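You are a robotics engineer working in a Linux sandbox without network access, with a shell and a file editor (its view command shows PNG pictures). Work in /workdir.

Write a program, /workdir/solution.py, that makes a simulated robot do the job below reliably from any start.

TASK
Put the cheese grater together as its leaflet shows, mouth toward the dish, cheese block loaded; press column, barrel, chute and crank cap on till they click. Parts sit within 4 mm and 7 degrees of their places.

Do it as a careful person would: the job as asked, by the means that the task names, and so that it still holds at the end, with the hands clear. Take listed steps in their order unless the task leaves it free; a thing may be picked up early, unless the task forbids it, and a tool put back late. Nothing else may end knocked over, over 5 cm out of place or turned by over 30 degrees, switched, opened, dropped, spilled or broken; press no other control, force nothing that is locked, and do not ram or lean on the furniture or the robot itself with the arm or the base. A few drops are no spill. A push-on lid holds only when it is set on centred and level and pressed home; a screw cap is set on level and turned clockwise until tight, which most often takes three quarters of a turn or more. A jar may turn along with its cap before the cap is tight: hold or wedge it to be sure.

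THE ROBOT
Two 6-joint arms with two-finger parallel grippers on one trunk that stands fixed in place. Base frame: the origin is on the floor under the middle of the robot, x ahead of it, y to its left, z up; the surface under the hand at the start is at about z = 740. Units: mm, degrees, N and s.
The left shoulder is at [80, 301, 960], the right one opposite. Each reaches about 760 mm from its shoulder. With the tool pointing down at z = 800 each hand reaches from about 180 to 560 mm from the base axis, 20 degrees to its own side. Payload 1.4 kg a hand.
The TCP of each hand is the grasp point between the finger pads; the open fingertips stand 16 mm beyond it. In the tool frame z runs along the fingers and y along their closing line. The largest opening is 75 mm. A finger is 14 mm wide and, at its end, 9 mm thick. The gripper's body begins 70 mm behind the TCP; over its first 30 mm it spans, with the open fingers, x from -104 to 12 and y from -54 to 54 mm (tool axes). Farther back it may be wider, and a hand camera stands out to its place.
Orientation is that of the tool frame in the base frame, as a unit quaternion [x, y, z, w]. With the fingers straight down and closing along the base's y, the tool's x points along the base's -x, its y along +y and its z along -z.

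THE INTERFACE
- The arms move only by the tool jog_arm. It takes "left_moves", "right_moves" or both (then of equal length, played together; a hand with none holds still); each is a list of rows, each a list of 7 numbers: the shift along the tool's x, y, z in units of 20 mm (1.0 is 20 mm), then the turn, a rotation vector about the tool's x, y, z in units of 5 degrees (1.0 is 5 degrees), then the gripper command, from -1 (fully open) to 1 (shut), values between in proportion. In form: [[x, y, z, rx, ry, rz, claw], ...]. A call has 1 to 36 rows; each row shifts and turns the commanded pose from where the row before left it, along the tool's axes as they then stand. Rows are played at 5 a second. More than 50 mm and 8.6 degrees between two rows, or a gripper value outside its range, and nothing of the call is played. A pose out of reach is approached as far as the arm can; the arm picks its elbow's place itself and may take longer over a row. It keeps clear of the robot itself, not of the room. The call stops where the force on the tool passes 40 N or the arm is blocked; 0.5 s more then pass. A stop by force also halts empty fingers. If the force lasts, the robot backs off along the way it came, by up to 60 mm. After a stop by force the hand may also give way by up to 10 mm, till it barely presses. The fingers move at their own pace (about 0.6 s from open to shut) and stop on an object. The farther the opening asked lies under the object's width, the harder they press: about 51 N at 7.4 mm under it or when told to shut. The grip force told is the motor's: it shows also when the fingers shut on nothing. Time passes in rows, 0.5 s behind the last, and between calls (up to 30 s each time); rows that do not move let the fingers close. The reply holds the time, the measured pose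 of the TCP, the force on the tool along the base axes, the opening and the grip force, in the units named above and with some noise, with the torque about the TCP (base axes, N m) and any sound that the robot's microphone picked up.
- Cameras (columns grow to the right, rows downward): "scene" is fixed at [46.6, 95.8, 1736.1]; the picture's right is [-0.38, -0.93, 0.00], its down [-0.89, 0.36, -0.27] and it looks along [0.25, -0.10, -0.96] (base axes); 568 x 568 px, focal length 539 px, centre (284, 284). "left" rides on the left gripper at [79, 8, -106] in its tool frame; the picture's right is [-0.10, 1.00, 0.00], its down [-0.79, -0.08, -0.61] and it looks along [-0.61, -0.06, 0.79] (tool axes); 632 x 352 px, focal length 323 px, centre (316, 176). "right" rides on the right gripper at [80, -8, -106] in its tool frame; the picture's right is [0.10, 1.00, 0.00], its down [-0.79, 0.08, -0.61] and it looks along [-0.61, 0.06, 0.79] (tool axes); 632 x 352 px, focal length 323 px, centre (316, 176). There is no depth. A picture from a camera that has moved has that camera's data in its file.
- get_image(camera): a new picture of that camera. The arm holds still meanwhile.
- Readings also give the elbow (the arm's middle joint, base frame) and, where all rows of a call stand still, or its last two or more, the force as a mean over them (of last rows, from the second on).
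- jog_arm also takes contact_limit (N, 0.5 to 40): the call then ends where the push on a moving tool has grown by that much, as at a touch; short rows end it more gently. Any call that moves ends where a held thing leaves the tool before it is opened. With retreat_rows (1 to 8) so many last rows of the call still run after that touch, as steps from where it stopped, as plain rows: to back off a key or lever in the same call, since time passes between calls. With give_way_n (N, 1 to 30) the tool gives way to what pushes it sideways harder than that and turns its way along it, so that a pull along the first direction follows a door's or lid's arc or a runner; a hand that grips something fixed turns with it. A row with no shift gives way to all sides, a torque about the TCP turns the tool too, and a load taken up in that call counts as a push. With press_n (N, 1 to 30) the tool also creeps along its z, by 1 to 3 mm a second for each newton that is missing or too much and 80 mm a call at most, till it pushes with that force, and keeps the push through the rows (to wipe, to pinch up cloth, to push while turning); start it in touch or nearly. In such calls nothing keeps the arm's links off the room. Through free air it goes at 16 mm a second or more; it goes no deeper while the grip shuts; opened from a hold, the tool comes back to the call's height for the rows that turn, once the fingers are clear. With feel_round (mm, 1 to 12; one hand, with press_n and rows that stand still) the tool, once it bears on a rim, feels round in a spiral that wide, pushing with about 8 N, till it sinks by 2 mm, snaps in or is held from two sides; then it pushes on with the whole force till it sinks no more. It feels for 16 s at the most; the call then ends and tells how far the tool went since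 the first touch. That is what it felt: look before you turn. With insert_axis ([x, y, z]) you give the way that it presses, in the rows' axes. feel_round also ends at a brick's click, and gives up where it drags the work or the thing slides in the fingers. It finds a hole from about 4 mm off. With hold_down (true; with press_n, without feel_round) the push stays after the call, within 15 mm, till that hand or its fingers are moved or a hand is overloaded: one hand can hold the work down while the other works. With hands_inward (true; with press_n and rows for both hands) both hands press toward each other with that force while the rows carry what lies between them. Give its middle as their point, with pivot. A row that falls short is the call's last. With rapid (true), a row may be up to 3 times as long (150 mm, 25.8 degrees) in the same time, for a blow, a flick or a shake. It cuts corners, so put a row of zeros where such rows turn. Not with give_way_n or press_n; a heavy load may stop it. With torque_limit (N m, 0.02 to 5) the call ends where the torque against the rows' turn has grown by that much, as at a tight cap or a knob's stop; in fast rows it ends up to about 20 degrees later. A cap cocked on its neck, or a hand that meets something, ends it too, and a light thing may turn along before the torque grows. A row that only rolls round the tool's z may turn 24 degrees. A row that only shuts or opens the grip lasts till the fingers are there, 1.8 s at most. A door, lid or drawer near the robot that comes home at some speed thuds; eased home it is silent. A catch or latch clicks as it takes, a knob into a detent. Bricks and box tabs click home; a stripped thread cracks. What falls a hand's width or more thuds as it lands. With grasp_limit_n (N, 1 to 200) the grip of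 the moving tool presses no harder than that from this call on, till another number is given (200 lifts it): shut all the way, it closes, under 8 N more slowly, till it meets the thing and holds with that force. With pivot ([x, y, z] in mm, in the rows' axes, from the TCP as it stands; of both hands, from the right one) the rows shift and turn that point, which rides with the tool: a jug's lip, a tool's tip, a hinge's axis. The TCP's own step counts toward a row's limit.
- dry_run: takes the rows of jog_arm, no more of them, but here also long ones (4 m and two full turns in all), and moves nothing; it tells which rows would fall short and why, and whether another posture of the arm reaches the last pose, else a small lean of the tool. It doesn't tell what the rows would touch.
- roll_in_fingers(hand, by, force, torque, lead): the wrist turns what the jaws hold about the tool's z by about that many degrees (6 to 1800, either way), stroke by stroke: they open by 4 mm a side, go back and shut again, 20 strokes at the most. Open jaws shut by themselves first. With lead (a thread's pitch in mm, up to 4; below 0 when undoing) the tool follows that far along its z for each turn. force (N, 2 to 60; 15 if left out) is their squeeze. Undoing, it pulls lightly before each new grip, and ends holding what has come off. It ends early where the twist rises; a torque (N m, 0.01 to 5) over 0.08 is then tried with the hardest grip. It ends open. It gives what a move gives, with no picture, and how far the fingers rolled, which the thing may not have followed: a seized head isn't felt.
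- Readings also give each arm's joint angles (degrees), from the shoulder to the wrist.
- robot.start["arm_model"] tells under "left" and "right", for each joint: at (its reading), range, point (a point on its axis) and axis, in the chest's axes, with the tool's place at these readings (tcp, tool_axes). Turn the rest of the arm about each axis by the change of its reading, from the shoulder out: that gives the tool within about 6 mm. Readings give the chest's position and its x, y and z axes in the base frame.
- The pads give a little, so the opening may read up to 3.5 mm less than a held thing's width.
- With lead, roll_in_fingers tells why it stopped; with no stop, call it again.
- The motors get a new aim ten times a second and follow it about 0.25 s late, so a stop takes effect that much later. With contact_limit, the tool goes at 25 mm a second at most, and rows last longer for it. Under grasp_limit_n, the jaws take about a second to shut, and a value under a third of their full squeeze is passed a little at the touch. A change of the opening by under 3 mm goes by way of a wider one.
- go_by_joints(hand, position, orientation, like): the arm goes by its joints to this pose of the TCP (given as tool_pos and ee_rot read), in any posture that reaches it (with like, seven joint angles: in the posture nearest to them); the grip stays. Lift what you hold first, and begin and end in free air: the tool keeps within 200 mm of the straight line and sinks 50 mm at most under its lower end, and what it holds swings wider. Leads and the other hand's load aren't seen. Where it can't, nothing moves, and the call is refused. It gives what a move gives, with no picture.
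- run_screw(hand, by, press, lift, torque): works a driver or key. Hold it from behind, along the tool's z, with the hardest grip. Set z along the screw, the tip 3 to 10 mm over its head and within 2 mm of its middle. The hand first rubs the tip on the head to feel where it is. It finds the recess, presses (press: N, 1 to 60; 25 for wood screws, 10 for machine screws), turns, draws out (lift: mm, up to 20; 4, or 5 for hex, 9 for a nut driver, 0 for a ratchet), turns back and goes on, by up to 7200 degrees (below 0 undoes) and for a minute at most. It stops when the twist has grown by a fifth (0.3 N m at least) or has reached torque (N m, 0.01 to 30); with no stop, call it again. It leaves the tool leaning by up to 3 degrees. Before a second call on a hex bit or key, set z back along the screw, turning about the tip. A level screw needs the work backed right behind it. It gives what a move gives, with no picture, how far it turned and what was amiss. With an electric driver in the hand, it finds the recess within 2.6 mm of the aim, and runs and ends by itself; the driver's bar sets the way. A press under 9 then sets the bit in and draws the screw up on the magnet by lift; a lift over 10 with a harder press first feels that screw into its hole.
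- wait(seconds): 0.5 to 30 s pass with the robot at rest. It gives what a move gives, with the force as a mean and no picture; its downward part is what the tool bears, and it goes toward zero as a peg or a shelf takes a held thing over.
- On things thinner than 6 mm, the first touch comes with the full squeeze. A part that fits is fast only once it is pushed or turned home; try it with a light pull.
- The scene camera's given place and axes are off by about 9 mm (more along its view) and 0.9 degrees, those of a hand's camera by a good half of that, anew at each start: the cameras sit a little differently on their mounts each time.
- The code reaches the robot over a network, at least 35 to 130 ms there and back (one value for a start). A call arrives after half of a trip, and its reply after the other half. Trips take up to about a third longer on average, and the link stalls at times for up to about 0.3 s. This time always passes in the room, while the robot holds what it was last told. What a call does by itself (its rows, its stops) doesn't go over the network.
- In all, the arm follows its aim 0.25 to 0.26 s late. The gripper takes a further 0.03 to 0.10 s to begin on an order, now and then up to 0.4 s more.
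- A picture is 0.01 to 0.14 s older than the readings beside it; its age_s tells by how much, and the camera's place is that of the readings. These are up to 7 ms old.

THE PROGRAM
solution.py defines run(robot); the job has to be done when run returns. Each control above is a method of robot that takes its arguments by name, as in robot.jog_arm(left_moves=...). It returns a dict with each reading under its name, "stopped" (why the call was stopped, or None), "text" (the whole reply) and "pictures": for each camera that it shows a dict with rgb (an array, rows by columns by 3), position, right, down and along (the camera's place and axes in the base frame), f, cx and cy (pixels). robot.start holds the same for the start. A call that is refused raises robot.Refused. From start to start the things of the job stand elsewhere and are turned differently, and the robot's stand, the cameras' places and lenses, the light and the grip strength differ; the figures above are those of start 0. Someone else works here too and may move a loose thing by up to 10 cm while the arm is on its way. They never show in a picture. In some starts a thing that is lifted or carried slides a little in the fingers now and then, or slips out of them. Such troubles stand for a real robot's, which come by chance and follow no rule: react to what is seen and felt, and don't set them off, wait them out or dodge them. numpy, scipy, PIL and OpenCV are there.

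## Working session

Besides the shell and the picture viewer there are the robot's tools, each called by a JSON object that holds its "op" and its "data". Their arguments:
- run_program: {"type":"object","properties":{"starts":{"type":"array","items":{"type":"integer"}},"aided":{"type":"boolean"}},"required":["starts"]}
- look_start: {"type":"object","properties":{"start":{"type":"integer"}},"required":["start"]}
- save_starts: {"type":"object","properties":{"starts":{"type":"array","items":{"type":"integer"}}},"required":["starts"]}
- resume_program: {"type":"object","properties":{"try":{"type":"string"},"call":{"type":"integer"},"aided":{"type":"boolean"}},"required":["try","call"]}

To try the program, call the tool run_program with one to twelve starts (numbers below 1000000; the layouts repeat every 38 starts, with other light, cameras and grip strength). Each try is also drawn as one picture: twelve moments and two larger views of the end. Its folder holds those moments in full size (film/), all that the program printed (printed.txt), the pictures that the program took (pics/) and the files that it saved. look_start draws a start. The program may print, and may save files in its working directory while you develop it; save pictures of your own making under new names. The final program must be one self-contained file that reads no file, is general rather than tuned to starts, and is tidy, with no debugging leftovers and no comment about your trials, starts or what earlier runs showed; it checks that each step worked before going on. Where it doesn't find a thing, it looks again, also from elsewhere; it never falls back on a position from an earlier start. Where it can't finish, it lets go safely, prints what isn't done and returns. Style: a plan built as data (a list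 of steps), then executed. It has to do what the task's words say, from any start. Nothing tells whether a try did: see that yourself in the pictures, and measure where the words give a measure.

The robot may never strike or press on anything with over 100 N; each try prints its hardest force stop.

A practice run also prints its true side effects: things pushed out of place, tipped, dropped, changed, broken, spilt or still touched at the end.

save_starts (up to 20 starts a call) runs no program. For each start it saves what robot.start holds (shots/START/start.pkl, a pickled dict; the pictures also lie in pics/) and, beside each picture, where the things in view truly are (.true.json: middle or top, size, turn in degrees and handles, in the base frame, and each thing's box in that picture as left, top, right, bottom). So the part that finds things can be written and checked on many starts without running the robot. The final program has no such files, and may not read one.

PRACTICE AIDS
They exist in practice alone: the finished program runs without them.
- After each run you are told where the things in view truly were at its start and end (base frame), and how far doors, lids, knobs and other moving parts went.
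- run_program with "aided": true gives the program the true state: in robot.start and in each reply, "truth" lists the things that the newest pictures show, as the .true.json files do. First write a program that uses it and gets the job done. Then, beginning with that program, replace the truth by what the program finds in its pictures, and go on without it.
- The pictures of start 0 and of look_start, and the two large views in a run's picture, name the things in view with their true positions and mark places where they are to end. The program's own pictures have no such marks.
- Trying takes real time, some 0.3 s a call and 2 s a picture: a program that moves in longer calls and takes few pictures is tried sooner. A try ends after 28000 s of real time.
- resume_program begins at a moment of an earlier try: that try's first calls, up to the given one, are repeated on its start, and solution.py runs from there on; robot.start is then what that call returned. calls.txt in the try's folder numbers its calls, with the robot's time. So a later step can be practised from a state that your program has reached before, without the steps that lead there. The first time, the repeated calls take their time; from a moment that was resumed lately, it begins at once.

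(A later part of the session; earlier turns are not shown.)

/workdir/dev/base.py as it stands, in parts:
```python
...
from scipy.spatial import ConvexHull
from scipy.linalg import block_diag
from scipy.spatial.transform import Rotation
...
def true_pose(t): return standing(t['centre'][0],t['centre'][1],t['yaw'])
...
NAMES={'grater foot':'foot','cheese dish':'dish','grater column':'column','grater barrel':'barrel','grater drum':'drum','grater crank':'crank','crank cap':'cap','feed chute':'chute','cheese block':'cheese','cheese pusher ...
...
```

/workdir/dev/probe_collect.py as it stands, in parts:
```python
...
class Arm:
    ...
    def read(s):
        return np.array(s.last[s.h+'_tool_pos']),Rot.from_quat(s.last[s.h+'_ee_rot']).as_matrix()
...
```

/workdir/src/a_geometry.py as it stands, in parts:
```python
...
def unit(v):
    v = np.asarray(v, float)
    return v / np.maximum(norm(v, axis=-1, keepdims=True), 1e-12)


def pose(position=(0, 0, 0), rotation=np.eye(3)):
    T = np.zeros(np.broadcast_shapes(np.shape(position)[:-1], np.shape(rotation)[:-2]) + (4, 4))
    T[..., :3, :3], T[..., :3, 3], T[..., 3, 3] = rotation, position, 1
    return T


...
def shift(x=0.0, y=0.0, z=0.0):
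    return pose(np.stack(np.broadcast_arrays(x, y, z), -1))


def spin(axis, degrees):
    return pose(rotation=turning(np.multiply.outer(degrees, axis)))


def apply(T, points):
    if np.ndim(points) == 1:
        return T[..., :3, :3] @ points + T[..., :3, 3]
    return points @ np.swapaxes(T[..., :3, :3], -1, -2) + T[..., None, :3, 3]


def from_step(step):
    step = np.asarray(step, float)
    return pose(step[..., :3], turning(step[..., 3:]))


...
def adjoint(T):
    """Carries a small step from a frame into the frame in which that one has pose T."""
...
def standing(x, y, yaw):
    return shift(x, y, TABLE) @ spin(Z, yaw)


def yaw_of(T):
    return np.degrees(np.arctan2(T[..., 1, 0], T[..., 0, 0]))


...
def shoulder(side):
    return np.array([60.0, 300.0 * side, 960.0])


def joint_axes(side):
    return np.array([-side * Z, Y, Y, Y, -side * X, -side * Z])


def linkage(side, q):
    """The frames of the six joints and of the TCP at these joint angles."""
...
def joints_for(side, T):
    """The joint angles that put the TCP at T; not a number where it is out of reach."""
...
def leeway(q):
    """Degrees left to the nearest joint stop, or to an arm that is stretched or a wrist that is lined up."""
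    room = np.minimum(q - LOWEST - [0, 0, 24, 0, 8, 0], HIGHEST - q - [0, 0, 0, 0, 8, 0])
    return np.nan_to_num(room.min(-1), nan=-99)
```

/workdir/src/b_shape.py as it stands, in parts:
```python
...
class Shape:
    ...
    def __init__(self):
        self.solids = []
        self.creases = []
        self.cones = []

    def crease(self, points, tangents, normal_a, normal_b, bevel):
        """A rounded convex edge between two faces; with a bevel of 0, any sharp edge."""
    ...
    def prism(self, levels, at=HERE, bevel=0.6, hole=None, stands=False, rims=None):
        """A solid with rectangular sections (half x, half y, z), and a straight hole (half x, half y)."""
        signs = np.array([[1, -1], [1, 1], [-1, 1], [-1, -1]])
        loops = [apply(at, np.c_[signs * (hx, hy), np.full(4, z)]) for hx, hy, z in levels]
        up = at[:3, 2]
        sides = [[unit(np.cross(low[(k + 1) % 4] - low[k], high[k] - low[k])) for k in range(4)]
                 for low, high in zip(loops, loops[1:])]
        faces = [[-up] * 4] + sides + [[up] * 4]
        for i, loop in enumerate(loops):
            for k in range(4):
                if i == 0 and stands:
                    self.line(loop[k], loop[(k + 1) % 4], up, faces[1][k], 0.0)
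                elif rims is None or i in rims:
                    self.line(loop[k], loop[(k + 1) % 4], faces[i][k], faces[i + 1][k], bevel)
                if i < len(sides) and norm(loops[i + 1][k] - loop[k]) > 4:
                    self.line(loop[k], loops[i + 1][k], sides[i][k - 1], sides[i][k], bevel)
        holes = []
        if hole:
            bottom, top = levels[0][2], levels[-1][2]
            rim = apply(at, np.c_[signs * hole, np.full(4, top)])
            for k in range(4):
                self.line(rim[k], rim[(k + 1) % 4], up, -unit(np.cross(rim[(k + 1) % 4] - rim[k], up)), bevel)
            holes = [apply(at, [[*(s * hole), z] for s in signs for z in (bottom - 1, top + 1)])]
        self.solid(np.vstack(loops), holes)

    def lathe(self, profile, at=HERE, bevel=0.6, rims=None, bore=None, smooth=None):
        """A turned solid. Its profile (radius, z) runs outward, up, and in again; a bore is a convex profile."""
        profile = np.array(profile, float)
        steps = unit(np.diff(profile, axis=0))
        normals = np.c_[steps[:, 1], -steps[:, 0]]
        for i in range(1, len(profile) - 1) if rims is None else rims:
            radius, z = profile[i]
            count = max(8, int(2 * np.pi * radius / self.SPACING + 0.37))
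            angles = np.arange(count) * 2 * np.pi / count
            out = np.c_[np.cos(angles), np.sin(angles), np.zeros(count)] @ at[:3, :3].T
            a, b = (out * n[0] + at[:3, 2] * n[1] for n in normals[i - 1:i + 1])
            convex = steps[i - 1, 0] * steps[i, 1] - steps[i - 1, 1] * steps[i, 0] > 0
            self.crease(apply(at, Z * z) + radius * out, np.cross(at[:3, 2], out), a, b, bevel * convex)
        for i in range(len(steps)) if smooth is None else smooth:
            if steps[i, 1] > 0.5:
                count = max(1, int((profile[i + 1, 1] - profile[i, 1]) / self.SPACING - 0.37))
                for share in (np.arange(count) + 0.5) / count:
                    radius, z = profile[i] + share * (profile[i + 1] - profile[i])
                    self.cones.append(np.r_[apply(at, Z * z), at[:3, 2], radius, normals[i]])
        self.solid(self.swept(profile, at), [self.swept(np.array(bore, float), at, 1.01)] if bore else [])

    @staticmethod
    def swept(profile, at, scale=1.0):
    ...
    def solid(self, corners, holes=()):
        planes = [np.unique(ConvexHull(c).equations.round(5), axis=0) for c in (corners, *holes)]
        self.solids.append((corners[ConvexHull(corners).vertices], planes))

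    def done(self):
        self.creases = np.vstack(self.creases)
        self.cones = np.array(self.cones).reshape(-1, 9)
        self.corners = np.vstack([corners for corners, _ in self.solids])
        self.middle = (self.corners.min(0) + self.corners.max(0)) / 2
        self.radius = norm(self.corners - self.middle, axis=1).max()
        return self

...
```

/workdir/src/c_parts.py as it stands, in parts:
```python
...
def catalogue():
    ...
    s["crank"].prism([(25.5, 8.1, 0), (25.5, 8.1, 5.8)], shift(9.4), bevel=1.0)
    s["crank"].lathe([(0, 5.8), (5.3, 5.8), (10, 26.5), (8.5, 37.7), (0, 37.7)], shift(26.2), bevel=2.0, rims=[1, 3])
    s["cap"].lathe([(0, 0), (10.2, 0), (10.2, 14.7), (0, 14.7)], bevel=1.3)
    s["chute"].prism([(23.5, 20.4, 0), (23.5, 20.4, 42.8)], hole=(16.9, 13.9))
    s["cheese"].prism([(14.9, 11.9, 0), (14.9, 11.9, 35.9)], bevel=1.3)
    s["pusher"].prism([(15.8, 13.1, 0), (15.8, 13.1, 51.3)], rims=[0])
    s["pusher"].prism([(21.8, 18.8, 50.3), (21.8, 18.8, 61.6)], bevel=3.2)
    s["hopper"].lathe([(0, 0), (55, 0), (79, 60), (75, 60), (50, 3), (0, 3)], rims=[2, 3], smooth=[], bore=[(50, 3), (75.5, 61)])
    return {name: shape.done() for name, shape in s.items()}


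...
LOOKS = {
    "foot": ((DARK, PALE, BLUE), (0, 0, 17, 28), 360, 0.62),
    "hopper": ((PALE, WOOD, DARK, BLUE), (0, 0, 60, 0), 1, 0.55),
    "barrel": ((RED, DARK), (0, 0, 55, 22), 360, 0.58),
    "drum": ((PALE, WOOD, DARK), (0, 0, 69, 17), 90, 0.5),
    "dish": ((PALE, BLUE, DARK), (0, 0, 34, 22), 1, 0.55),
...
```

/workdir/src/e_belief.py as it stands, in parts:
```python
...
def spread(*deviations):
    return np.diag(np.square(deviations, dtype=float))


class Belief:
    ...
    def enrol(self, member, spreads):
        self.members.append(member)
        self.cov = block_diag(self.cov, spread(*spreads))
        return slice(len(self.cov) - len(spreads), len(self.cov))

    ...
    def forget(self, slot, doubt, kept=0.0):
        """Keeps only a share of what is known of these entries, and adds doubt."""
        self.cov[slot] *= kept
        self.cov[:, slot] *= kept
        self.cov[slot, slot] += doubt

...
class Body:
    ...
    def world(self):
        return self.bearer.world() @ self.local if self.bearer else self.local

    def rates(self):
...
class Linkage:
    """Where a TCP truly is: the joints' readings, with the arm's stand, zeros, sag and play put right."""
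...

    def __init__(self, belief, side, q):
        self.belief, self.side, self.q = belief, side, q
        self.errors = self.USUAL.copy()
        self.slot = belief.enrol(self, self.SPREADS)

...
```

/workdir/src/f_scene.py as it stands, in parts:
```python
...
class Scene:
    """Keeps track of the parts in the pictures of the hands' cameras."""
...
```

```bash
cd /workdir
python - <<'E'
p='/workdir/src/b_shape.py'; s=open(p).read()
s=s.replace("        self.cones = []\n","        self.cones = []\n        self.blocks = []\n",1)
s=s.replace("        self.solid(np.vstack(loops), holes)\n","        self.solid(np.vstack(loops), holes)\n        self.block(at, np.max(levels, 0)[:2], [level[2] for level in levels])\n")
s=s.replace("if bore else [])\n","if bore else [])\n        self.block(at, np.max(profile, 0)[:1], profile[:, 1])\n")
s=s.replace('''    def done(self):''','''    def block(self, at, widths, heights):
        """A box (two half widths) or a cylinder (a radius) to keep clear of."""
        self.blocks.append((inv(at @ shift(z=(min(heights) + max(heights)) / 2)), np.r_[widths, np.ptp(heights) / 2]))

    def distance(self, points):
        nearest = np.full(points.shape[:-1], np.inf)
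        for into, half in self.blocks:
            x, y, z = np.moveaxis(np.abs(apply(into, points)), -1, 0)
            beyond = np.stack([x, y, z] if len(half) == 3 else [np.hypot(x, y), z], -1) - half
            nearest = np.minimum(nearest, norm(np.maximum(beyond, 0), axis=-1) + np.minimum(beyond.max(-1), 0))
        return nearest

    def done(self):''')
s=s.replace("        return self\n","        self.balls = np.c_[self.creases[::5, :3], np.zeros(len(self.creases[::5]))]\n        return self\n")
open(p,'w').write(s)

p='/workdir/src/c_parts.py'; s=open(p).read()
s=s.replace("    return {name: shape.done()","    s[\"hopper\"].block(shift(112), (40, 14), (0, 70))\n    s[\"hopper\"].block(HERE, [92], (0, 40))\n    return {name: shape.done()")
open(p,'w').write(s)

p='/workdir/src/e_belief.py'; s=open(p).read()
old=s[s.index("    def __init__(self, belief, side, q):"):]
new='''    def __init__(self, belief, side):
        self.belief, self.side = belief, side
        self.errors, self.q, self.load = self.USUAL.copy(), np.zeros(6), np.zeros(6)
        self.slot = belief.enrol(self, self.SPREADS)
        self.nudge(0)

    def nudge(self, step):
        self.errors += step
        self.stand = pose(shoulder(self.side)) @ from_step(self.errors[self.STAND]) @ pose(-shoulder(self.side))
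        self.frames = self.frames_at(self.q)

    def moved_to(self, q):
        kept = np.exp(-np.abs(q - self.q).max() / 8)
        self.errors[self.PLAY] *= kept
        doubt = spread(*self.SPREADS[self.PLAY]) * (1 - kept ** 2)
        self.belief.forget(slice(self.slot.stop - 6, self.slot.stop), doubt, kept)
        self.q, self.load = q, self.load_at(q)
        self.nudge(0)

    def load_at(self, q):
        """The torque of the arm's own weight about each joint, N m."""
        frames = np.array(linkage(self.side, q))
        axes = np.einsum("kij,kj->ki", frames[:6, :3, :3], joint_axes(self.side))
        torques = np.zeros(6)
        for link, middle, weight in self.LINK_WEIGHTS:
            levers = apply(frames[link], middle) - frames[:link + 1, :3, 3]
            torques[:link + 1] += np.sum(np.cross(Z, levers) * axes[:link + 1], 1) * weight / 1000
        return torques

    def bend(self, load):
        return self.errors[self.ZEROS] + self.errors[self.SAG] * load + self.errors[self.PLAY]

    def frames_at(self, q):
        return [self.stand @ frame for frame in linkage(self.side, q + self.bend(self.load))]

    def joints_at(self, T):
        """About what the joints read when the TCP truly is at T."""
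        return joints_for(self.side, inv(self.stand) @ T) - self.bend(self.load)

    def reading_at(self, T):
        """What the TCP reads when it truly is at T."""
        q = self.joints_at(T)
        return linkage(self.side, q + self.bend(self.load) - self.bend(self.load_at(q)))[-1]

    def world(self):
        return self.frames[-1]

    def rates(self):
        into = inv(self.world())
        joints = np.array([adjoint(into @ frame)[:, 3:] @ axis for frame, axis in zip(self.frames, joint_axes(self.side))]).T
        rates = np.zeros((6, len(self.belief.cov)))
        rates[:, self.slot] = np.c_[adjoint(into @ pose(shoulder(self.side))), joints, joints * self.load, joints]
        return rates
'''
s=s.replace(old,new)
open(p,'w').write(s)
E
cat > src/g_space.py <<'E'
# ---------------------------------------------------------------- free space
# The arm and the hand are sets of balls (x, y, z, radius).

OPEN = 75.0
LINK_BALLS = {
    1: [(0, 0, z, 48) for z in (60, 130, 200)],
    2: [(0, 0, 0, 62)] + [(-60, 0, z, 44) for z in (20, 70, 120, 170, 220)],
    3: [(0, 0, 0, 48), (0, 0, 40, 42), (0, 0, 74, 42), (-50, 0, 74, 42)],
}
PALM_BALLS = np.array([(x, y, -85, 20) for x in (-89, -60, -31, -3) for y in (-45, -15, 15, 45)]
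                      + [(-44, 0, z, 38) for z in (-115, -145)] + [(-84, 0, -120, 22)]
                      + [(x, 0, -113, 15) for x in (10, 35, 60)] + [(85, 0, -114, 25)], float)
FINGER_BALLS = np.array([(x, radius, z, radius)
                         for z, radius, far in ((11.5, 4.5, -7), (5, 4.5, -14), (-2, 4.5, -20), (-10, 5, -25), (-20, 6, -31),
                                                (-31, 8, -38), (-44, 11, -48), (-60, 13, -72))
                         for x in np.linspace(7.5 - radius, far + radius, int((7.5 - far) / radius / 1.6) + 1)])


def finger_balls(gap):
    return np.vstack([(FINGER_BALLS + (0, gap / 2, 0, 0)) * (1, side, 1, 1) for side in (1, -1)])


def carried(T, balls):
    balls = np.asarray(balls, float)
    centres = apply(T, balls[:, :3])
    return np.concatenate([centres, np.broadcast_to(balls[:, 3:], centres.shape[:-1] + (1,))], -1)


def arm_balls(frames, extra):
    """The balls of the links, of the palm and of what else rides with the tool."""
    links = [carried(frames[link], balls) for link, balls in LINK_BALLS.items()]
    return np.concatenate(links + [carried(frames[-1], np.vstack([PALM_BALLS, extra]))], -2)


class Room:
    """The table and what stands round it. Until they are seen, the wall and the leaflet are taken to be near."""

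    def __init__(self):
        self.wall, self.leaflet, self.mill = 420.0, 580.0, -180.0

    def distance(self, points):
        x, y, z = np.moveaxis(points, -1, 0)
        ramp = (self.leaflet - x) * 0.89 + (z - TABLE) * 0.45
        return np.min([z - TABLE, self.wall - 6 - y, np.maximum(ramp - 6, z - TABLE - 275),
                       np.maximum(y - self.mill, z - TABLE - 105)], 0)

    @staticmethod
    def stand_distance(points):
        x, y, z = np.moveaxis(points, -1, 0)
        return np.minimum(np.maximum(x - 172, z - 880), np.hypot(x, y) - 70)


class Space:
    """Tells how far sets of balls keep from the room, from some parts and from other balls."""

    FAR = 40.0

    def __init__(self, room, placed, balls=None):
        self.room, self.balls = room, balls
        self.placed = [(shape, inv(there)) for shape, there in placed]

    def clearance(self, balls):
        flat = balls.reshape(-1, 4)
        centres, radii = flat[:, :3], flat[:, 3]
        gaps = np.minimum(self.room.distance(centres), self.room.stand_distance(centres)) - radii
        for shape, into in self.placed:
            local = apply(into, centres)
            near = np.flatnonzero(norm(local - shape.middle, axis=1) < 1.7 * shape.radius + radii + self.FAR)
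            gaps[near] = np.minimum(gaps[near], shape.distance(local[near]) - radii[near])
        if self.balls is not None:
            big = self.balls[self.balls[:, 3] > 7]
            gaps = np.minimum(gaps, (cdist(centres, big[:, :3]) - big[:, 3]).min(1) - radii - 12)
        return np.minimum(gaps.reshape(balls.shape[:-1]).min(-1), self.FAR)


def joint_line(a, b, degrees):
    return np.linspace(a, b, int(np.abs((b - a) * (1.5, 1.5, 1.2, 0.8, 0.6, 0.5)).max() / degrees) + 2)


def find_route(clearance, start, goal, rng):
    """Joint angles to pass through, found by growing a tree from either end; `clearance` rates arrays of them."""
    ends = clearance(np.array([start, goal]))

    def free(a, b):
        line = joint_line(a, b, 1.5)
        wanted = [end - 2 + 2.5 * np.abs(line - q).max(1) for end, q in zip(ends, (start, goal))]
        return np.all(clearance(line) > np.minimum(np.min(wanted, 0), 18))

    trees, route = [[[start]], [[goal]]], [start, goal] if free(start, goal) else None
    for attempt in range(900):
        if route:
            break
        aim = start + (goal - start) * rng.uniform(-0.1, 1.1) + rng.normal(size=6) * (10 + attempt / 15) * (0.6, 1, 1, 1, 1, 1)
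        aim = np.clip(aim - (0, 10, 0, 0, 0, 0), LOWEST + (5, 5, 30, 5, 15, 5), HIGHEST - (5, 5, 5, 5, 15, 5))
        reached = []
        for tree in trees:
            branch = min(tree, key=lambda branch: norm(branch[-1] - aim))
            near = branch[-1] + (aim - branch[-1]) * min(1, 12 / norm(aim - branch[-1]))
            if free(branch[-1], near):
                reached += [branch + [aim]] * int(free(near, aim))
                tree.append(branch + [aim if reached and reached[-1][0] is branch[0] else near])
        if len(reached) == 2:
            route = reached[0] + reached[1][-2::-1]
    if route is None:
        return None
    route = [q for a, b in zip(route, route[1:]) for q in np.linspace(a, b, 5)[:-1]] + [goal]
    for _ in range(60):
        i, j = sorted(rng.integers(len(route), size=2))
        if j > i + 1 and free(route[i], route[j]):
            del route[i + 1:j]
    return route
E
cat > src/h_grasps.py <<'E'
# ---------------------------------------------------------------- grasps

@dataclass
class Grip:
    """Fingers round `point`, closing along `across`, with the point `depth` beyond the TCP."""
    point: tuple
    across: np.ndarray
    width: float
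    depth: float = 0.0
    cost: float = 0.0


def spokes(count):
    return apply(spin(Z, np.arange(count) * 360 / count), X)


GRIPS = {
    "foot": [Grip((45, 0, 25), axis, 22, 9) for axis in (X, Y)],
    "dish": [Grip(tuple(31.4 * out + 24 * Z), 0.957 * out - 0.29 * Z, 4, 10) for out in spokes(12)],
    "column": [Grip((0, 0, z), axis, 34, 0, cost) for axis in (X, Y) for z, cost in ((38, 0), (22, 2))],
    "barrel": [Grip((4, 0, 52), Y, 59), Grip((4, 0, 80), Y, 33.8, 11, 6)],
    "drum": [Grip((0, 0, z), out, 50, 0, 3 * (k % 3 > 0)) for z in (52, 22) for k, out in enumerate(spokes(12)[:6])],
    "crank": [Grip((-25.2, 0, z), Y, 22, 12, z - 6) for z in (6.5, 8.5)],
    "cap": [Grip((0, 0, z), out, 20.2, 12, z - 7) for z in (7, 9) for out in spokes(20)[:10]],
    "chute": [Grip((0, 0, 28), Y, 40.8), Grip((0, 0, 28), X, 47)],
    "cheese": [Grip((0, 0, z), axis, width, 10) for z in (8, 28) for axis, width in ((Y, 23.8), (X, 29.8))],
    "pusher": [Grip((0, 0, 54), Y, 37.6, 4), Grip((0, 0, 54), X, 43.6, 4)],
}


class Grasps:
    """Every way of holding one part: the tool's poses in the part's frame."""

    def __init__(self, part):
        rows = []
        for grip in GRIPS[part.name]:
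            for across in (grip.across, -grip.across):
                down = unit(across * across[2] - Z)
                frame = pose(grip.point, np.c_[np.cross(across, down), across, down])
                for tilt in range(-180, 180, 10):
                    rows.append((frame @ spin(Y, tilt) @ shift(z=-grip.depth), grip.width, grip.cost))
        poses, widths, costs = map(np.array, zip(*rows))
        fits = part.shape.distance(apply(poses, PALM_BALLS[:, :3])) > PALM_BALLS[:, 3]
        fits = fits.all(1)
        if part.name != "dish":
            balls = np.array([carried(T, finger_balls(width)) for T, width in zip(poses, widths)])
            fits &= (part.shape.distance(balls[..., :3]) > balls[..., 3] - 1).all(1)
        else:
            fits &= poses[:, 2, 2] < -0.7
        self.poses, self.widths, self.costs = poses[fits], widths[fits], costs[fits]
        self.gaps = np.minimum(self.widths + 22, OPEN)
        self.fingers = np.array([np.vstack([finger_balls(gap), finger_balls(width)]) for gap, width in zip(self.gaps, self.widths)])

    def rate(self, hand, space, places, away, which=slice(None)):
        """How well the hand can hold the part at each of its places with each grasp, and come and go along `away`."""
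        tools = places[:, None] @ self.poses[which]
        stations = np.stack([tools, pose(away) @ tools, tools @ shift(z=-55)])
        joints = hand.joints_at(stations)
        ease = leeway(joints).min(0)
        scores = np.full(ease.shape, -np.inf)
        at, grasp = np.nonzero(ease > 4)
        if len(at):
            fingers = self.fingers[which][grasp]
            tips = space.clearance(np.concatenate([apply(tools[at, grasp], fingers[..., :3]), fingers[..., 3:]], -1))
            at, grasp, tips = at[tips > 0.8], grasp[tips > 0.8], tips[tips > 0.8]
            body = space.clearance(arm_balls(hand.frames_at(joints[:, at, grasp]), finger_balls(OPEN)[-30:])).min(0)
            score = np.minimum(ease[at, grasp], 18) + np.minimum(tips, 6) + 0.7 * np.minimum(body, 18) - self.costs[which][grasp]
            scores[at, grasp] = np.where(body > 2, score, -np.inf)
        return scores
E
cd dev; sed -i "s#\[a-f\]_#[a-h]_#; s#^from scipy.linalg import block_diag#from scipy.linalg import block_diag\nfrom scipy.spatial.distance import cdist\nfrom dataclasses import dataclass#" base.py; cat >> base.py <<'E'
def layout(s):
    d=[t for c in ('scene','left','right') for t in json.load(open(f'/workdir/shots/{s}/pics/000_{c}.true.json'))['things']]
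    T={NAMES.get(t['name'],t['name']):true_pose(t) for t in d}; T['hopper']=T['mill hopper']@shift(-35); room=Room()
    room.wall=T['hopper'][1,3]+708; room.leaflet=T['hopper'][0,3]+35+230; room.mill=T['hopper'][1,3]-80
    return {n:T[n] for n in LOOKS},room
E
cat > t.py <<'E'
from base import *
sc=Scene(); H={h:Linkage(sc.belief,SIDES[h]) for h in SIDES}
G={n:Grasps(sc.parts[n]) for n in GRIPS}; print({n:len(g.poses) for n,g in G.items()},len(FINGER_BALLS))
S={n:p.shape for n,p in sc.parts.items()}
for s in range(38):
    T,room=layout(s); t=time.time(); F=T['foot']
    goal={'dish':F@shift(-35.5,0,13.1),'column':F@shift(45,0,17.1),'barrel':F@shift(41,0,71.1)}
    goal['drum']=goal['barrel']@shift(-41,0,48)@spin(Y,90); goal['crank']=goal['drum']@shift(25.2,0,76.3); goal['cap']=goal['drum']@shift(z=87)
    goal['chute']=goal['barrel']@shift(4,0,76); goal['cheese']=goal['chute']@shift(z=22); goal['pusher']=goal['chute']@shift(z=33)
    out=[]
    for n,g in goal.items():
        sp=Space(room,[(S[o],T[o]) for o in T if o!=n]); sym=spin(Z,np.arange(0,360,max(LOOKS[n][2],30))); r=''
        gg=g@shift(z=-28) if n=='drum' else g
        for h in H:
            a=G[n].rate(H[h],sp,T[n][None],Z*45)[0]; b=G[n].rate(H[h],sp,gg@sym,g[:3,2]*(-70 if n=='drum' else 45)).max(0)
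            up=G[n].poses[:,2,2]<-.55 if n!='drum' else np.abs(G[n].poses[:,2,2])<.85
            r+=('D' if np.minimum(a,b).max()>0 else 'B' if a.max()>0 and b[up].max()>0 else 'p' if a.max()>0 else 'g' if b[up].max()>0 else '-')
        out.append(f'{n[:3]}:{r}'); T[n]=g@shift(z=-30*(n=='cheese'))
    print(s,int(yaw_of(F)),*out,f'{time.time()-t:.1f}')
E
export OMP_NUM_THREADS=1 OPENBLAS_NUM_THREADS=1; timeout 500 python t.py
```

```text
{'foot': 52, 'dish': 216, 'column': 288, 'barrel': 103, 'drum': 480, 'crank': 144, 'cap': 1440, 'chute': 144, 'cheese': 288, 'pusher': 144} 32
0 -89 dis:DD col:Dg bar:Dg dru:pp cra:pB cap:pg chu:DD che:Bp pus:DD 4.2
1 -89 dis:Dg col:Dg bar:BD dru:p- cra:-D cap:-B chu:Dg che:-- pus:Dg 3.4
2 -89 dis:DD col:DD bar:BB dru:pp cra:-g cap:pD chu:DD che:pp pus:gD 3.2
3 -94 dis:DD col:Dg bar:Bg dru:pp cra:pB cap:pB chu:DD che:D- pus:DD 4.1
4 -70 dis:DD col:Dg bar:Bg dru:p- cra:-g cap:pD chu:DD che:-p pus:DD 4.6
5 94 dis:DD col:DD bar:DD dru:pp cra:Bp cap:p- chu:DB che:Bp pus:DB 3.9
6 -89 dis:DD col:Dg bar:Dg dru:pp cra:pB cap:pD chu:gg che:pp pus:gD 3.6
7 -88 dis:Dg col:Dg bar:Dg dru:p- cra:-B cap:pD chu:DD che:pp pus:gp 3.2
8 -52 dis:Dg col:Dg bar:D- dru:pp cra:p- cap:pB chu:DD che:pp pus:gD 3.2
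9 77 dis:Dg col:Dg bar:Dg dru:pp cra:p- cap:pp chu:DD che:pp pus:DB 3.3
10 -92 dis:DD col:Dg bar:Dg dru:p- cra:pg cap:pg chu:DD che:pp pus:DD 3.7
11 79 dis:DD col:Dg bar:Dg dru:pp cra:g- cap:Dp chu:DD che:pp pus:DD 3.9
12 -99 dis:DD col:Dg bar:DB dru:pp cra:pg cap:pD chu:gD che:pp pus:DD 3.3
13 -89 dis:DD col:Dg bar:Bg dru:p- cra:-g cap:pD chu:DD che:pp pus:Dg 3.3
14 83 dis:Dg col:DD bar:Dg dru:p- cra:Bp cap:Dp chu:Dg che:B- pus:DD 3.3
15 83 dis:Dg col:DD bar:Dg dru:p- cra:B- cap:Dp chu:DD che:Bp pus:DB 3.8
16 180 dis:DD col:gg bar:DD dru:p- cra:gg cap:DB chu:DB che:-p pus:DD 3.9
17 99 dis:Dg col:DD bar:Dg dru:pp cra:-- cap:pp chu:Dp che:Bp pus:Dp 4.4
18 75 dis:DD col:Dg bar:DB dru:pp cra:Bp cap:Dp chu:DD che:B- pus:BD 4.0
19 -19 dis:DD col:Dg bar:B- dru:p- cra:-p cap:pp chu:DD che:-p pus:Dp 3.0
20 -79 dis:Dg col:DD bar:Bg dru:p- cra:pg cap:pD chu:DB che:pp pus:DD 3.8
21 102 dis:DD col:Dg bar:Bg dru:p- cra:B- cap:Dp chu:gD che:pp pus:DD 3.6
22 98 dis:DD col:Dg bar:Dg dru:pp cra:pp cap:pp chu:DB che:g- pus:Dp 3.4
23 -95 dis:DD col:gg bar:DD dru:p- cra:pg cap:pD chu:gg che:pp pus:DD 3.4
24 -91 dis:Dg col:Dg bar:DD dru:pp cra:pg cap:pD chu:Dg che:-p pus:DD 3.3
25 91 dis:DD col:Dg bar:Dg dru:pp cra:gp cap:B- chu:DD che:B- pus:DD 3.7
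26 -95 dis:DD col:DD bar:DD dru:pp cra:-g cap:pg chu:gD che:p- pus:DD 3.8
27 -99 dis:DD col:Dg bar:Dg dru:p- cra:pB cap:BB chu:DD che:pp pus:DB 3.9
28 -121 dis:DD col:Dg bar:Dg dru:pp cra:-B cap:pB chu:DD che:pp pus:BD 3.8
29 -94 dis:DD col:DD bar:Dg dru:pp cra:-g cap:pB chu:DD che:pp pus:DD 3.6
30 6 dis:DD col:Dg bar:DB dru:pp cra:p- cap:pp chu:DD che:p- pus:DD 3.9
31 -95 dis:DD col:Dg bar:Dg dru:p- cra:-g cap:-D chu:DD che:-p pus:Dg 3.6
32 -82 dis:DD col:Dg bar:Dg dru:p- cra:pD cap:pB chu:DD che:pp pus:DD 3.7
33 74 dis:DD col:Dg bar:Dg dru:p- cra:p- cap:p- chu:DD che:pp pus:Dp 3.3
34 -94 dis:DD col:Dg bar:BD dru:pp cra:pB cap:pD chu:DD che:pp pus:DD 3.8
35 -95 dis:DD col:DD bar:DD dru:pp cra:pg cap:pD chu:DD che:pp pus:DD 4.9
36 -97 dis:Dg col:Dg bar:Dg dru:p- cra:-g cap:BB chu:BD che:D- pus:DD 4.3
37 -92 dis:Dg col:Dg bar:Bg dru:p- cra:pB cap:pg chu:Dg che:pp pus:DD 3.5
```

```bash
cd /workdir; python - <<'E'
p='/workdir/src/h_grasps.py'; s=open(p).read()
old=s[s.index("        if len(at):\n"):]
new='''        if len(at):
            fingers = self.fingers[which][grasp]
            tips = space.clearance(np.concatenate([apply(tools[at, grasp], fingers[..., :3]), fingers[..., 3:]], -1))
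            at, grasp, tips = at[tips > 0.8], grasp[tips > 0.8], tips[tips > 0.8]
        if len(at):
            body = space.clearance(arm_balls(hand.frames_at(joints[:, at, grasp]), np.zeros((0, 4)))).min(0)
            score = np.minimum(ease[at, grasp], 18) + np.minimum(tips, 6) + 0.7 * np.minimum(body, 18) - self.costs[which][grasp]
            scores[at, grasp] = np.where(body > 2, score, -np.inf)
        return scores
'''
s=s.replace(old,new)
s=s.replace("Grip((0, 0, z), out, 50, 0, 3 * (k % 3 > 0)) for z in (52, 22) for","Grip((0, 0, z), out, 50, depth, 3 * (k % 3 > 0)) for z, depth in ((52, 0), (20, 6)) for")
s=s.replace("for z in (8, 28) for axis","for z in (6, 30) for axis").replace("for z in (6.5, 8.5)]","for z in (6, 7.5)]")
open(p,'w').write(s)
E
cd dev; sed -i "s/goal\['chute'\]@shift(z=22)/goal['chute']@shift(z=25)/; s/shift(z=-28)/shift(z=-30)/" t.py; export OMP_NUM_THREADS=1 OPENBLAS_NUM_THREADS=1; timeout 500 python t.py
```

```text
{'foot': 52, 'dish': 216, 'column': 288, 'barrel': 103, 'drum': 588, 'crank': 144, 'cap': 1440, 'chute': 144, 'cheese': 288, 'pusher': 144} 32
0 -89 dis:DD col:Dg bar:Dg dru:Bp cra:pB cap:pg chu:DD che:DD pus:DD 2.8
1 -89 dis:Dg col:Dg bar:BD dru:Bg cra:-D cap:pB chu:Dg che:gg pus:Dg 2.8
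2 -89 dis:DD col:DD bar:BB dru:Bp cra:-g cap:pD chu:DD che:DD pus:gD 2.7
3 -94 dis:DD col:Dg bar:Bg dru:Bp cra:pB cap:pB chu:DD che:Dg pus:DD 3.4
4 -70 dis:DD col:Dg bar:Bg dru:B- cra:-g cap:pD chu:DD che:gD pus:DD 3.4
5 94 dis:DD col:DD bar:DD dru:pB cra:Bp cap:p- chu:DB che:DD pus:DB 3.8
6 -89 dis:DD col:Dg bar:Dg dru:Bp cra:pB cap:pD chu:gg che:DD pus:gD 3.6
7 -88 dis:Dg col:Dg bar:Dg dru:Bg cra:-g cap:pD chu:DD che:DD pus:gp 3.2
8 -52 dis:Dg col:Dg bar:D- dru:BB cra:p- cap:pD chu:DD che:DB pus:gD 3.1
9 77 dis:Dg col:Dg bar:Dg dru:BB cra:p- cap:pp chu:DD che:DB pus:DB 2.8
10 -92 dis:DD col:Dg bar:Dg dru:Bg cra:pg cap:pg chu:DD che:DD pus:DD 2.8
11 79 dis:DD col:Dg bar:Dg dru:BB cra:g- cap:Dp chu:DD che:DD pus:DD 3.6
12 -99 dis:DD col:Dg bar:DB dru:BB cra:pg cap:pD chu:gD che:DD pus:DD 3.2
13 -89 dis:DD col:Dg bar:Bg dru:Bg cra:-g cap:pD chu:DD che:DD pus:Dg 3.2
14 83 dis:Dg col:DD bar:Dg dru:pg cra:Bp cap:Dp chu:Dg che:Dg pus:DD 3.0
15 83 dis:Dg col:DD bar:Dg dru:pg cra:B- cap:Dp chu:DD che:DD pus:DD 3.2
16 180 dis:DD col:gg bar:DD dru:Bg cra:gg cap:DD chu:DB che:gD pus:DD 2.9
17 99 dis:Dg col:DD bar:Dg dru:BB cra:p- cap:pp chu:Dp che:Dp pus:Dp 3.6
18 75 dis:DD col:Dg bar:DB dru:pB cra:Bp cap:Dp chu:DD che:Dg pus:BD 3.4
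19 -19 dis:DD col:Dg bar:B- dru:Bg cra:-p cap:pp chu:DD che:gB pus:Dp 2.9
20 -79 dis:Dg col:DD bar:Bg dru:Bg cra:pg cap:pD chu:DB che:DD pus:DD 3.8
21 102 dis:DD col:Dg bar:Bg dru:Bg cra:B- cap:Dp chu:gD che:DD pus:DD 2.8
22 98 dis:DD col:Dg bar:Dg dru:pB cra:pp cap:pp chu:DB che:g- pus:Dp 2.8
23 -95 dis:DD col:gg bar:DD dru:B- cra:pg cap:pD chu:gg che:DD pus:DD 2.6
24 -91 dis:Dg col:Dg bar:DD dru:BB cra:pg cap:pD chu:Dg che:gD pus:DD 2.8
25 91 dis:DD col:Dg bar:Dg dru:pB cra:gp cap:D- chu:DD che:Dg pus:DD 3.2
26 -95 dis:DD col:DD bar:DD dru:BB cra:-g cap:pB chu:gD che:DD pus:DD 3.2
27 -99 dis:DD col:Dg bar:Dg dru:Bg cra:pB cap:BB chu:DD che:DD pus:DB 3.2
28 -121 dis:DD col:Dg bar:Dg dru:BB cra:-B cap:pB chu:DD che:DB pus:BD 3.6
29 -94 dis:DD col:DD bar:Dg dru:Bp cra:-B cap:pB chu:DD che:DD pus:DD 3.5
30 6 dis:DD col:Dg bar:DB dru:BB cra:p- cap:pp chu:DD che:Dg pus:DD 2.8
31 -95 dis:DD col:Dg bar:Dg dru:Bg cra:pg cap:-D chu:DD che:gD pus:Dg 2.6
32 -82 dis:DD col:Dg bar:Dg dru:Bg cra:pD cap:pB chu:DD che:DD pus:DD 2.8
33 74 dis:DD col:Dg bar:Dg dru:Bg cra:p- cap:p- chu:DD che:DD pus:Dp 3.3
34 -94 dis:DD col:Dg bar:BD dru:Bp cra:pB cap:pD chu:DD che:DD pus:DD 2.9
35 -95 dis:DD col:DD bar:DD dru:Bp cra:pg cap:pD chu:DD che:BD pus:DD 3.3
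36 -97 dis:Dg col:Dg bar:Dg dru:Bg cra:-g cap:BB chu:BD che:Dg pus:DD 3.5
37 -92 dis:Dg col:Dg bar:Bg dru:B- cra:pB cap:pD chu:Dg che:DD pus:DD 3.6
```

```bash
cd /workdir/dev; cat > t2.py <<'E'
from base import *
sc=Scene(); H={h:Linkage(sc.belief,SIDES[h]) for h in SIDES}
G={n:Grasps(sc.parts[n]) for n in ('crank','cap')}; S={n:p.shape for n,p in sc.parts.items()}
room=Room(); room.wall=428; room.leaflet=700; room.mill=-360
g=G['crank']; ok=np.zeros(len(g.poses),bool)
for yaw in range(0,360,30):
    ok|=g.rate(H['left'],Space(room,[]),standing(380,120,yaw)[None],Z*45)[0]>0
print([(int(round(np.degrees(np.arctan2(T[0,2],-T[2,2])))),int(T[1,1])) for T in g.poses[ok&(g.costs==0)]], [(int(round(np.degrees(np.arctan2(T[0,2],-T[2,2])))),int(T[1,1])) for T in g.poses[ok&(g.costs>0)]])
yaws=range(-180,180,15); print('        ',*[f'{y:4d}' for y in yaws])
for x in (300,380,460):
  for y in (0,60,120,180):
    row=[]
    for yaw in yaws:
        F=standing(x,y,yaw); b=F@shift(41,0,71.1); d=b@shift(-41,0,48)@spin(Y,90); c=d@shift(25.2,0,76.3)
        sp=Space(room,[(S['foot'],F),(S['barrel'],b),(S['column'],F@shift(45,0,17))])
        sc_=np.array([g.rate(H[h],sp,c[None],c[:3,2]*35,ok)[0] for h in H]); k=np.unravel_index(sc_.argmax(),sc_.shape)
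        row.append('   .' if sc_.max()<0 else f" {'LR'[k[0]]}{sc_.max():2.0f}")
    print(f'{x} {y:4d}',*row)
E
export OMP_NUM_THREADS=1 OPENBLAS_NUM_THREADS=1; timeout 500 python t2.py
```

```text
[(20, 0), (10, 1), (0, 1), (-10, 1), (-20, 0), (-20, 0), (-10, -1), (0, -1), (10, -1), (20, 0)] [(40, 1), (30, 1), (20, 0), (10, 1), (0, 1), (-10, 1), (-20, 0), (-30, 1), (-40, 1), (-40, -1), (-30, -1), (-20, 0), (-10, -1), (0, -1), (10, -1), (20, 0), (30, -1), (40, -1)]
         -180 -165 -150 -135 -120 -105  -90  -75  -60  -45  -30  -15    0   15   30   45   60   75   90  105  120  135  150  165
300    0    .    .    .    .    .  R34  R35  R34  R30    .    .    .    .    .    .    .  L30  L34  L35  L34    .    .    .    .
300   60    .    .    .    .    .  R34  R35  R35  R34    .    .    .    .    .    .    .  L22  L34  L34  L34    .    .    .    .
300  120    .    .    .    .    .  R34  R35  R35  R35    .    .    .    .    .    .    .    .    .    .  L28    .    .    .    .
300  180    .    .    .    .    .  R34  R35  R35  R35    .    .    .    .    .    .    .    .    .    .    .    .    .    .    .
380    0    .    .    .    .  R34  R35  R35  R34    .    .    .    .    .    .    .    .    .  L34  L35  L35  L34    .    .    .
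380   60    .    .    .    .  R35  R35  R35  R35    .    .    .    .    .    .    .    .    .  L30  L35  L35  L34    .    .    .
380  120    .    .    .    .  R35  R35  R35  R35  R21    .    .    .    .    .    .    .    .    .    .  L28  L35    .    .    .
380  180    .    .    .    .  R35  R35  R35  R35    .    .    .    .    .    .    .    .    .    .    .    .    .    .    .    .
460    0    .  L23  R34  R35  R35  R35  R35  R24    .    .    .    .    .    .    .    .    .  L24  L35  L35  L35  L35  L34  R23
460   60    .  R23  R35  R35  R35  R35  R35  R33    .    .    .    .    .    .    .    .    .    .  L35  L35  L35  L35  L34  R23
460  120    .  L23  R35  R35  R35  R35  R35  R35    .    .    .    .    .    .    .    .    .    .    .  L28  L35  L34  L34  L23
460  180    .  R23  R35  R35  R35  R35  R35  R35    .    .    .    .    .    .    .    .    .    .    .    .    .  L34  L34  L20
```

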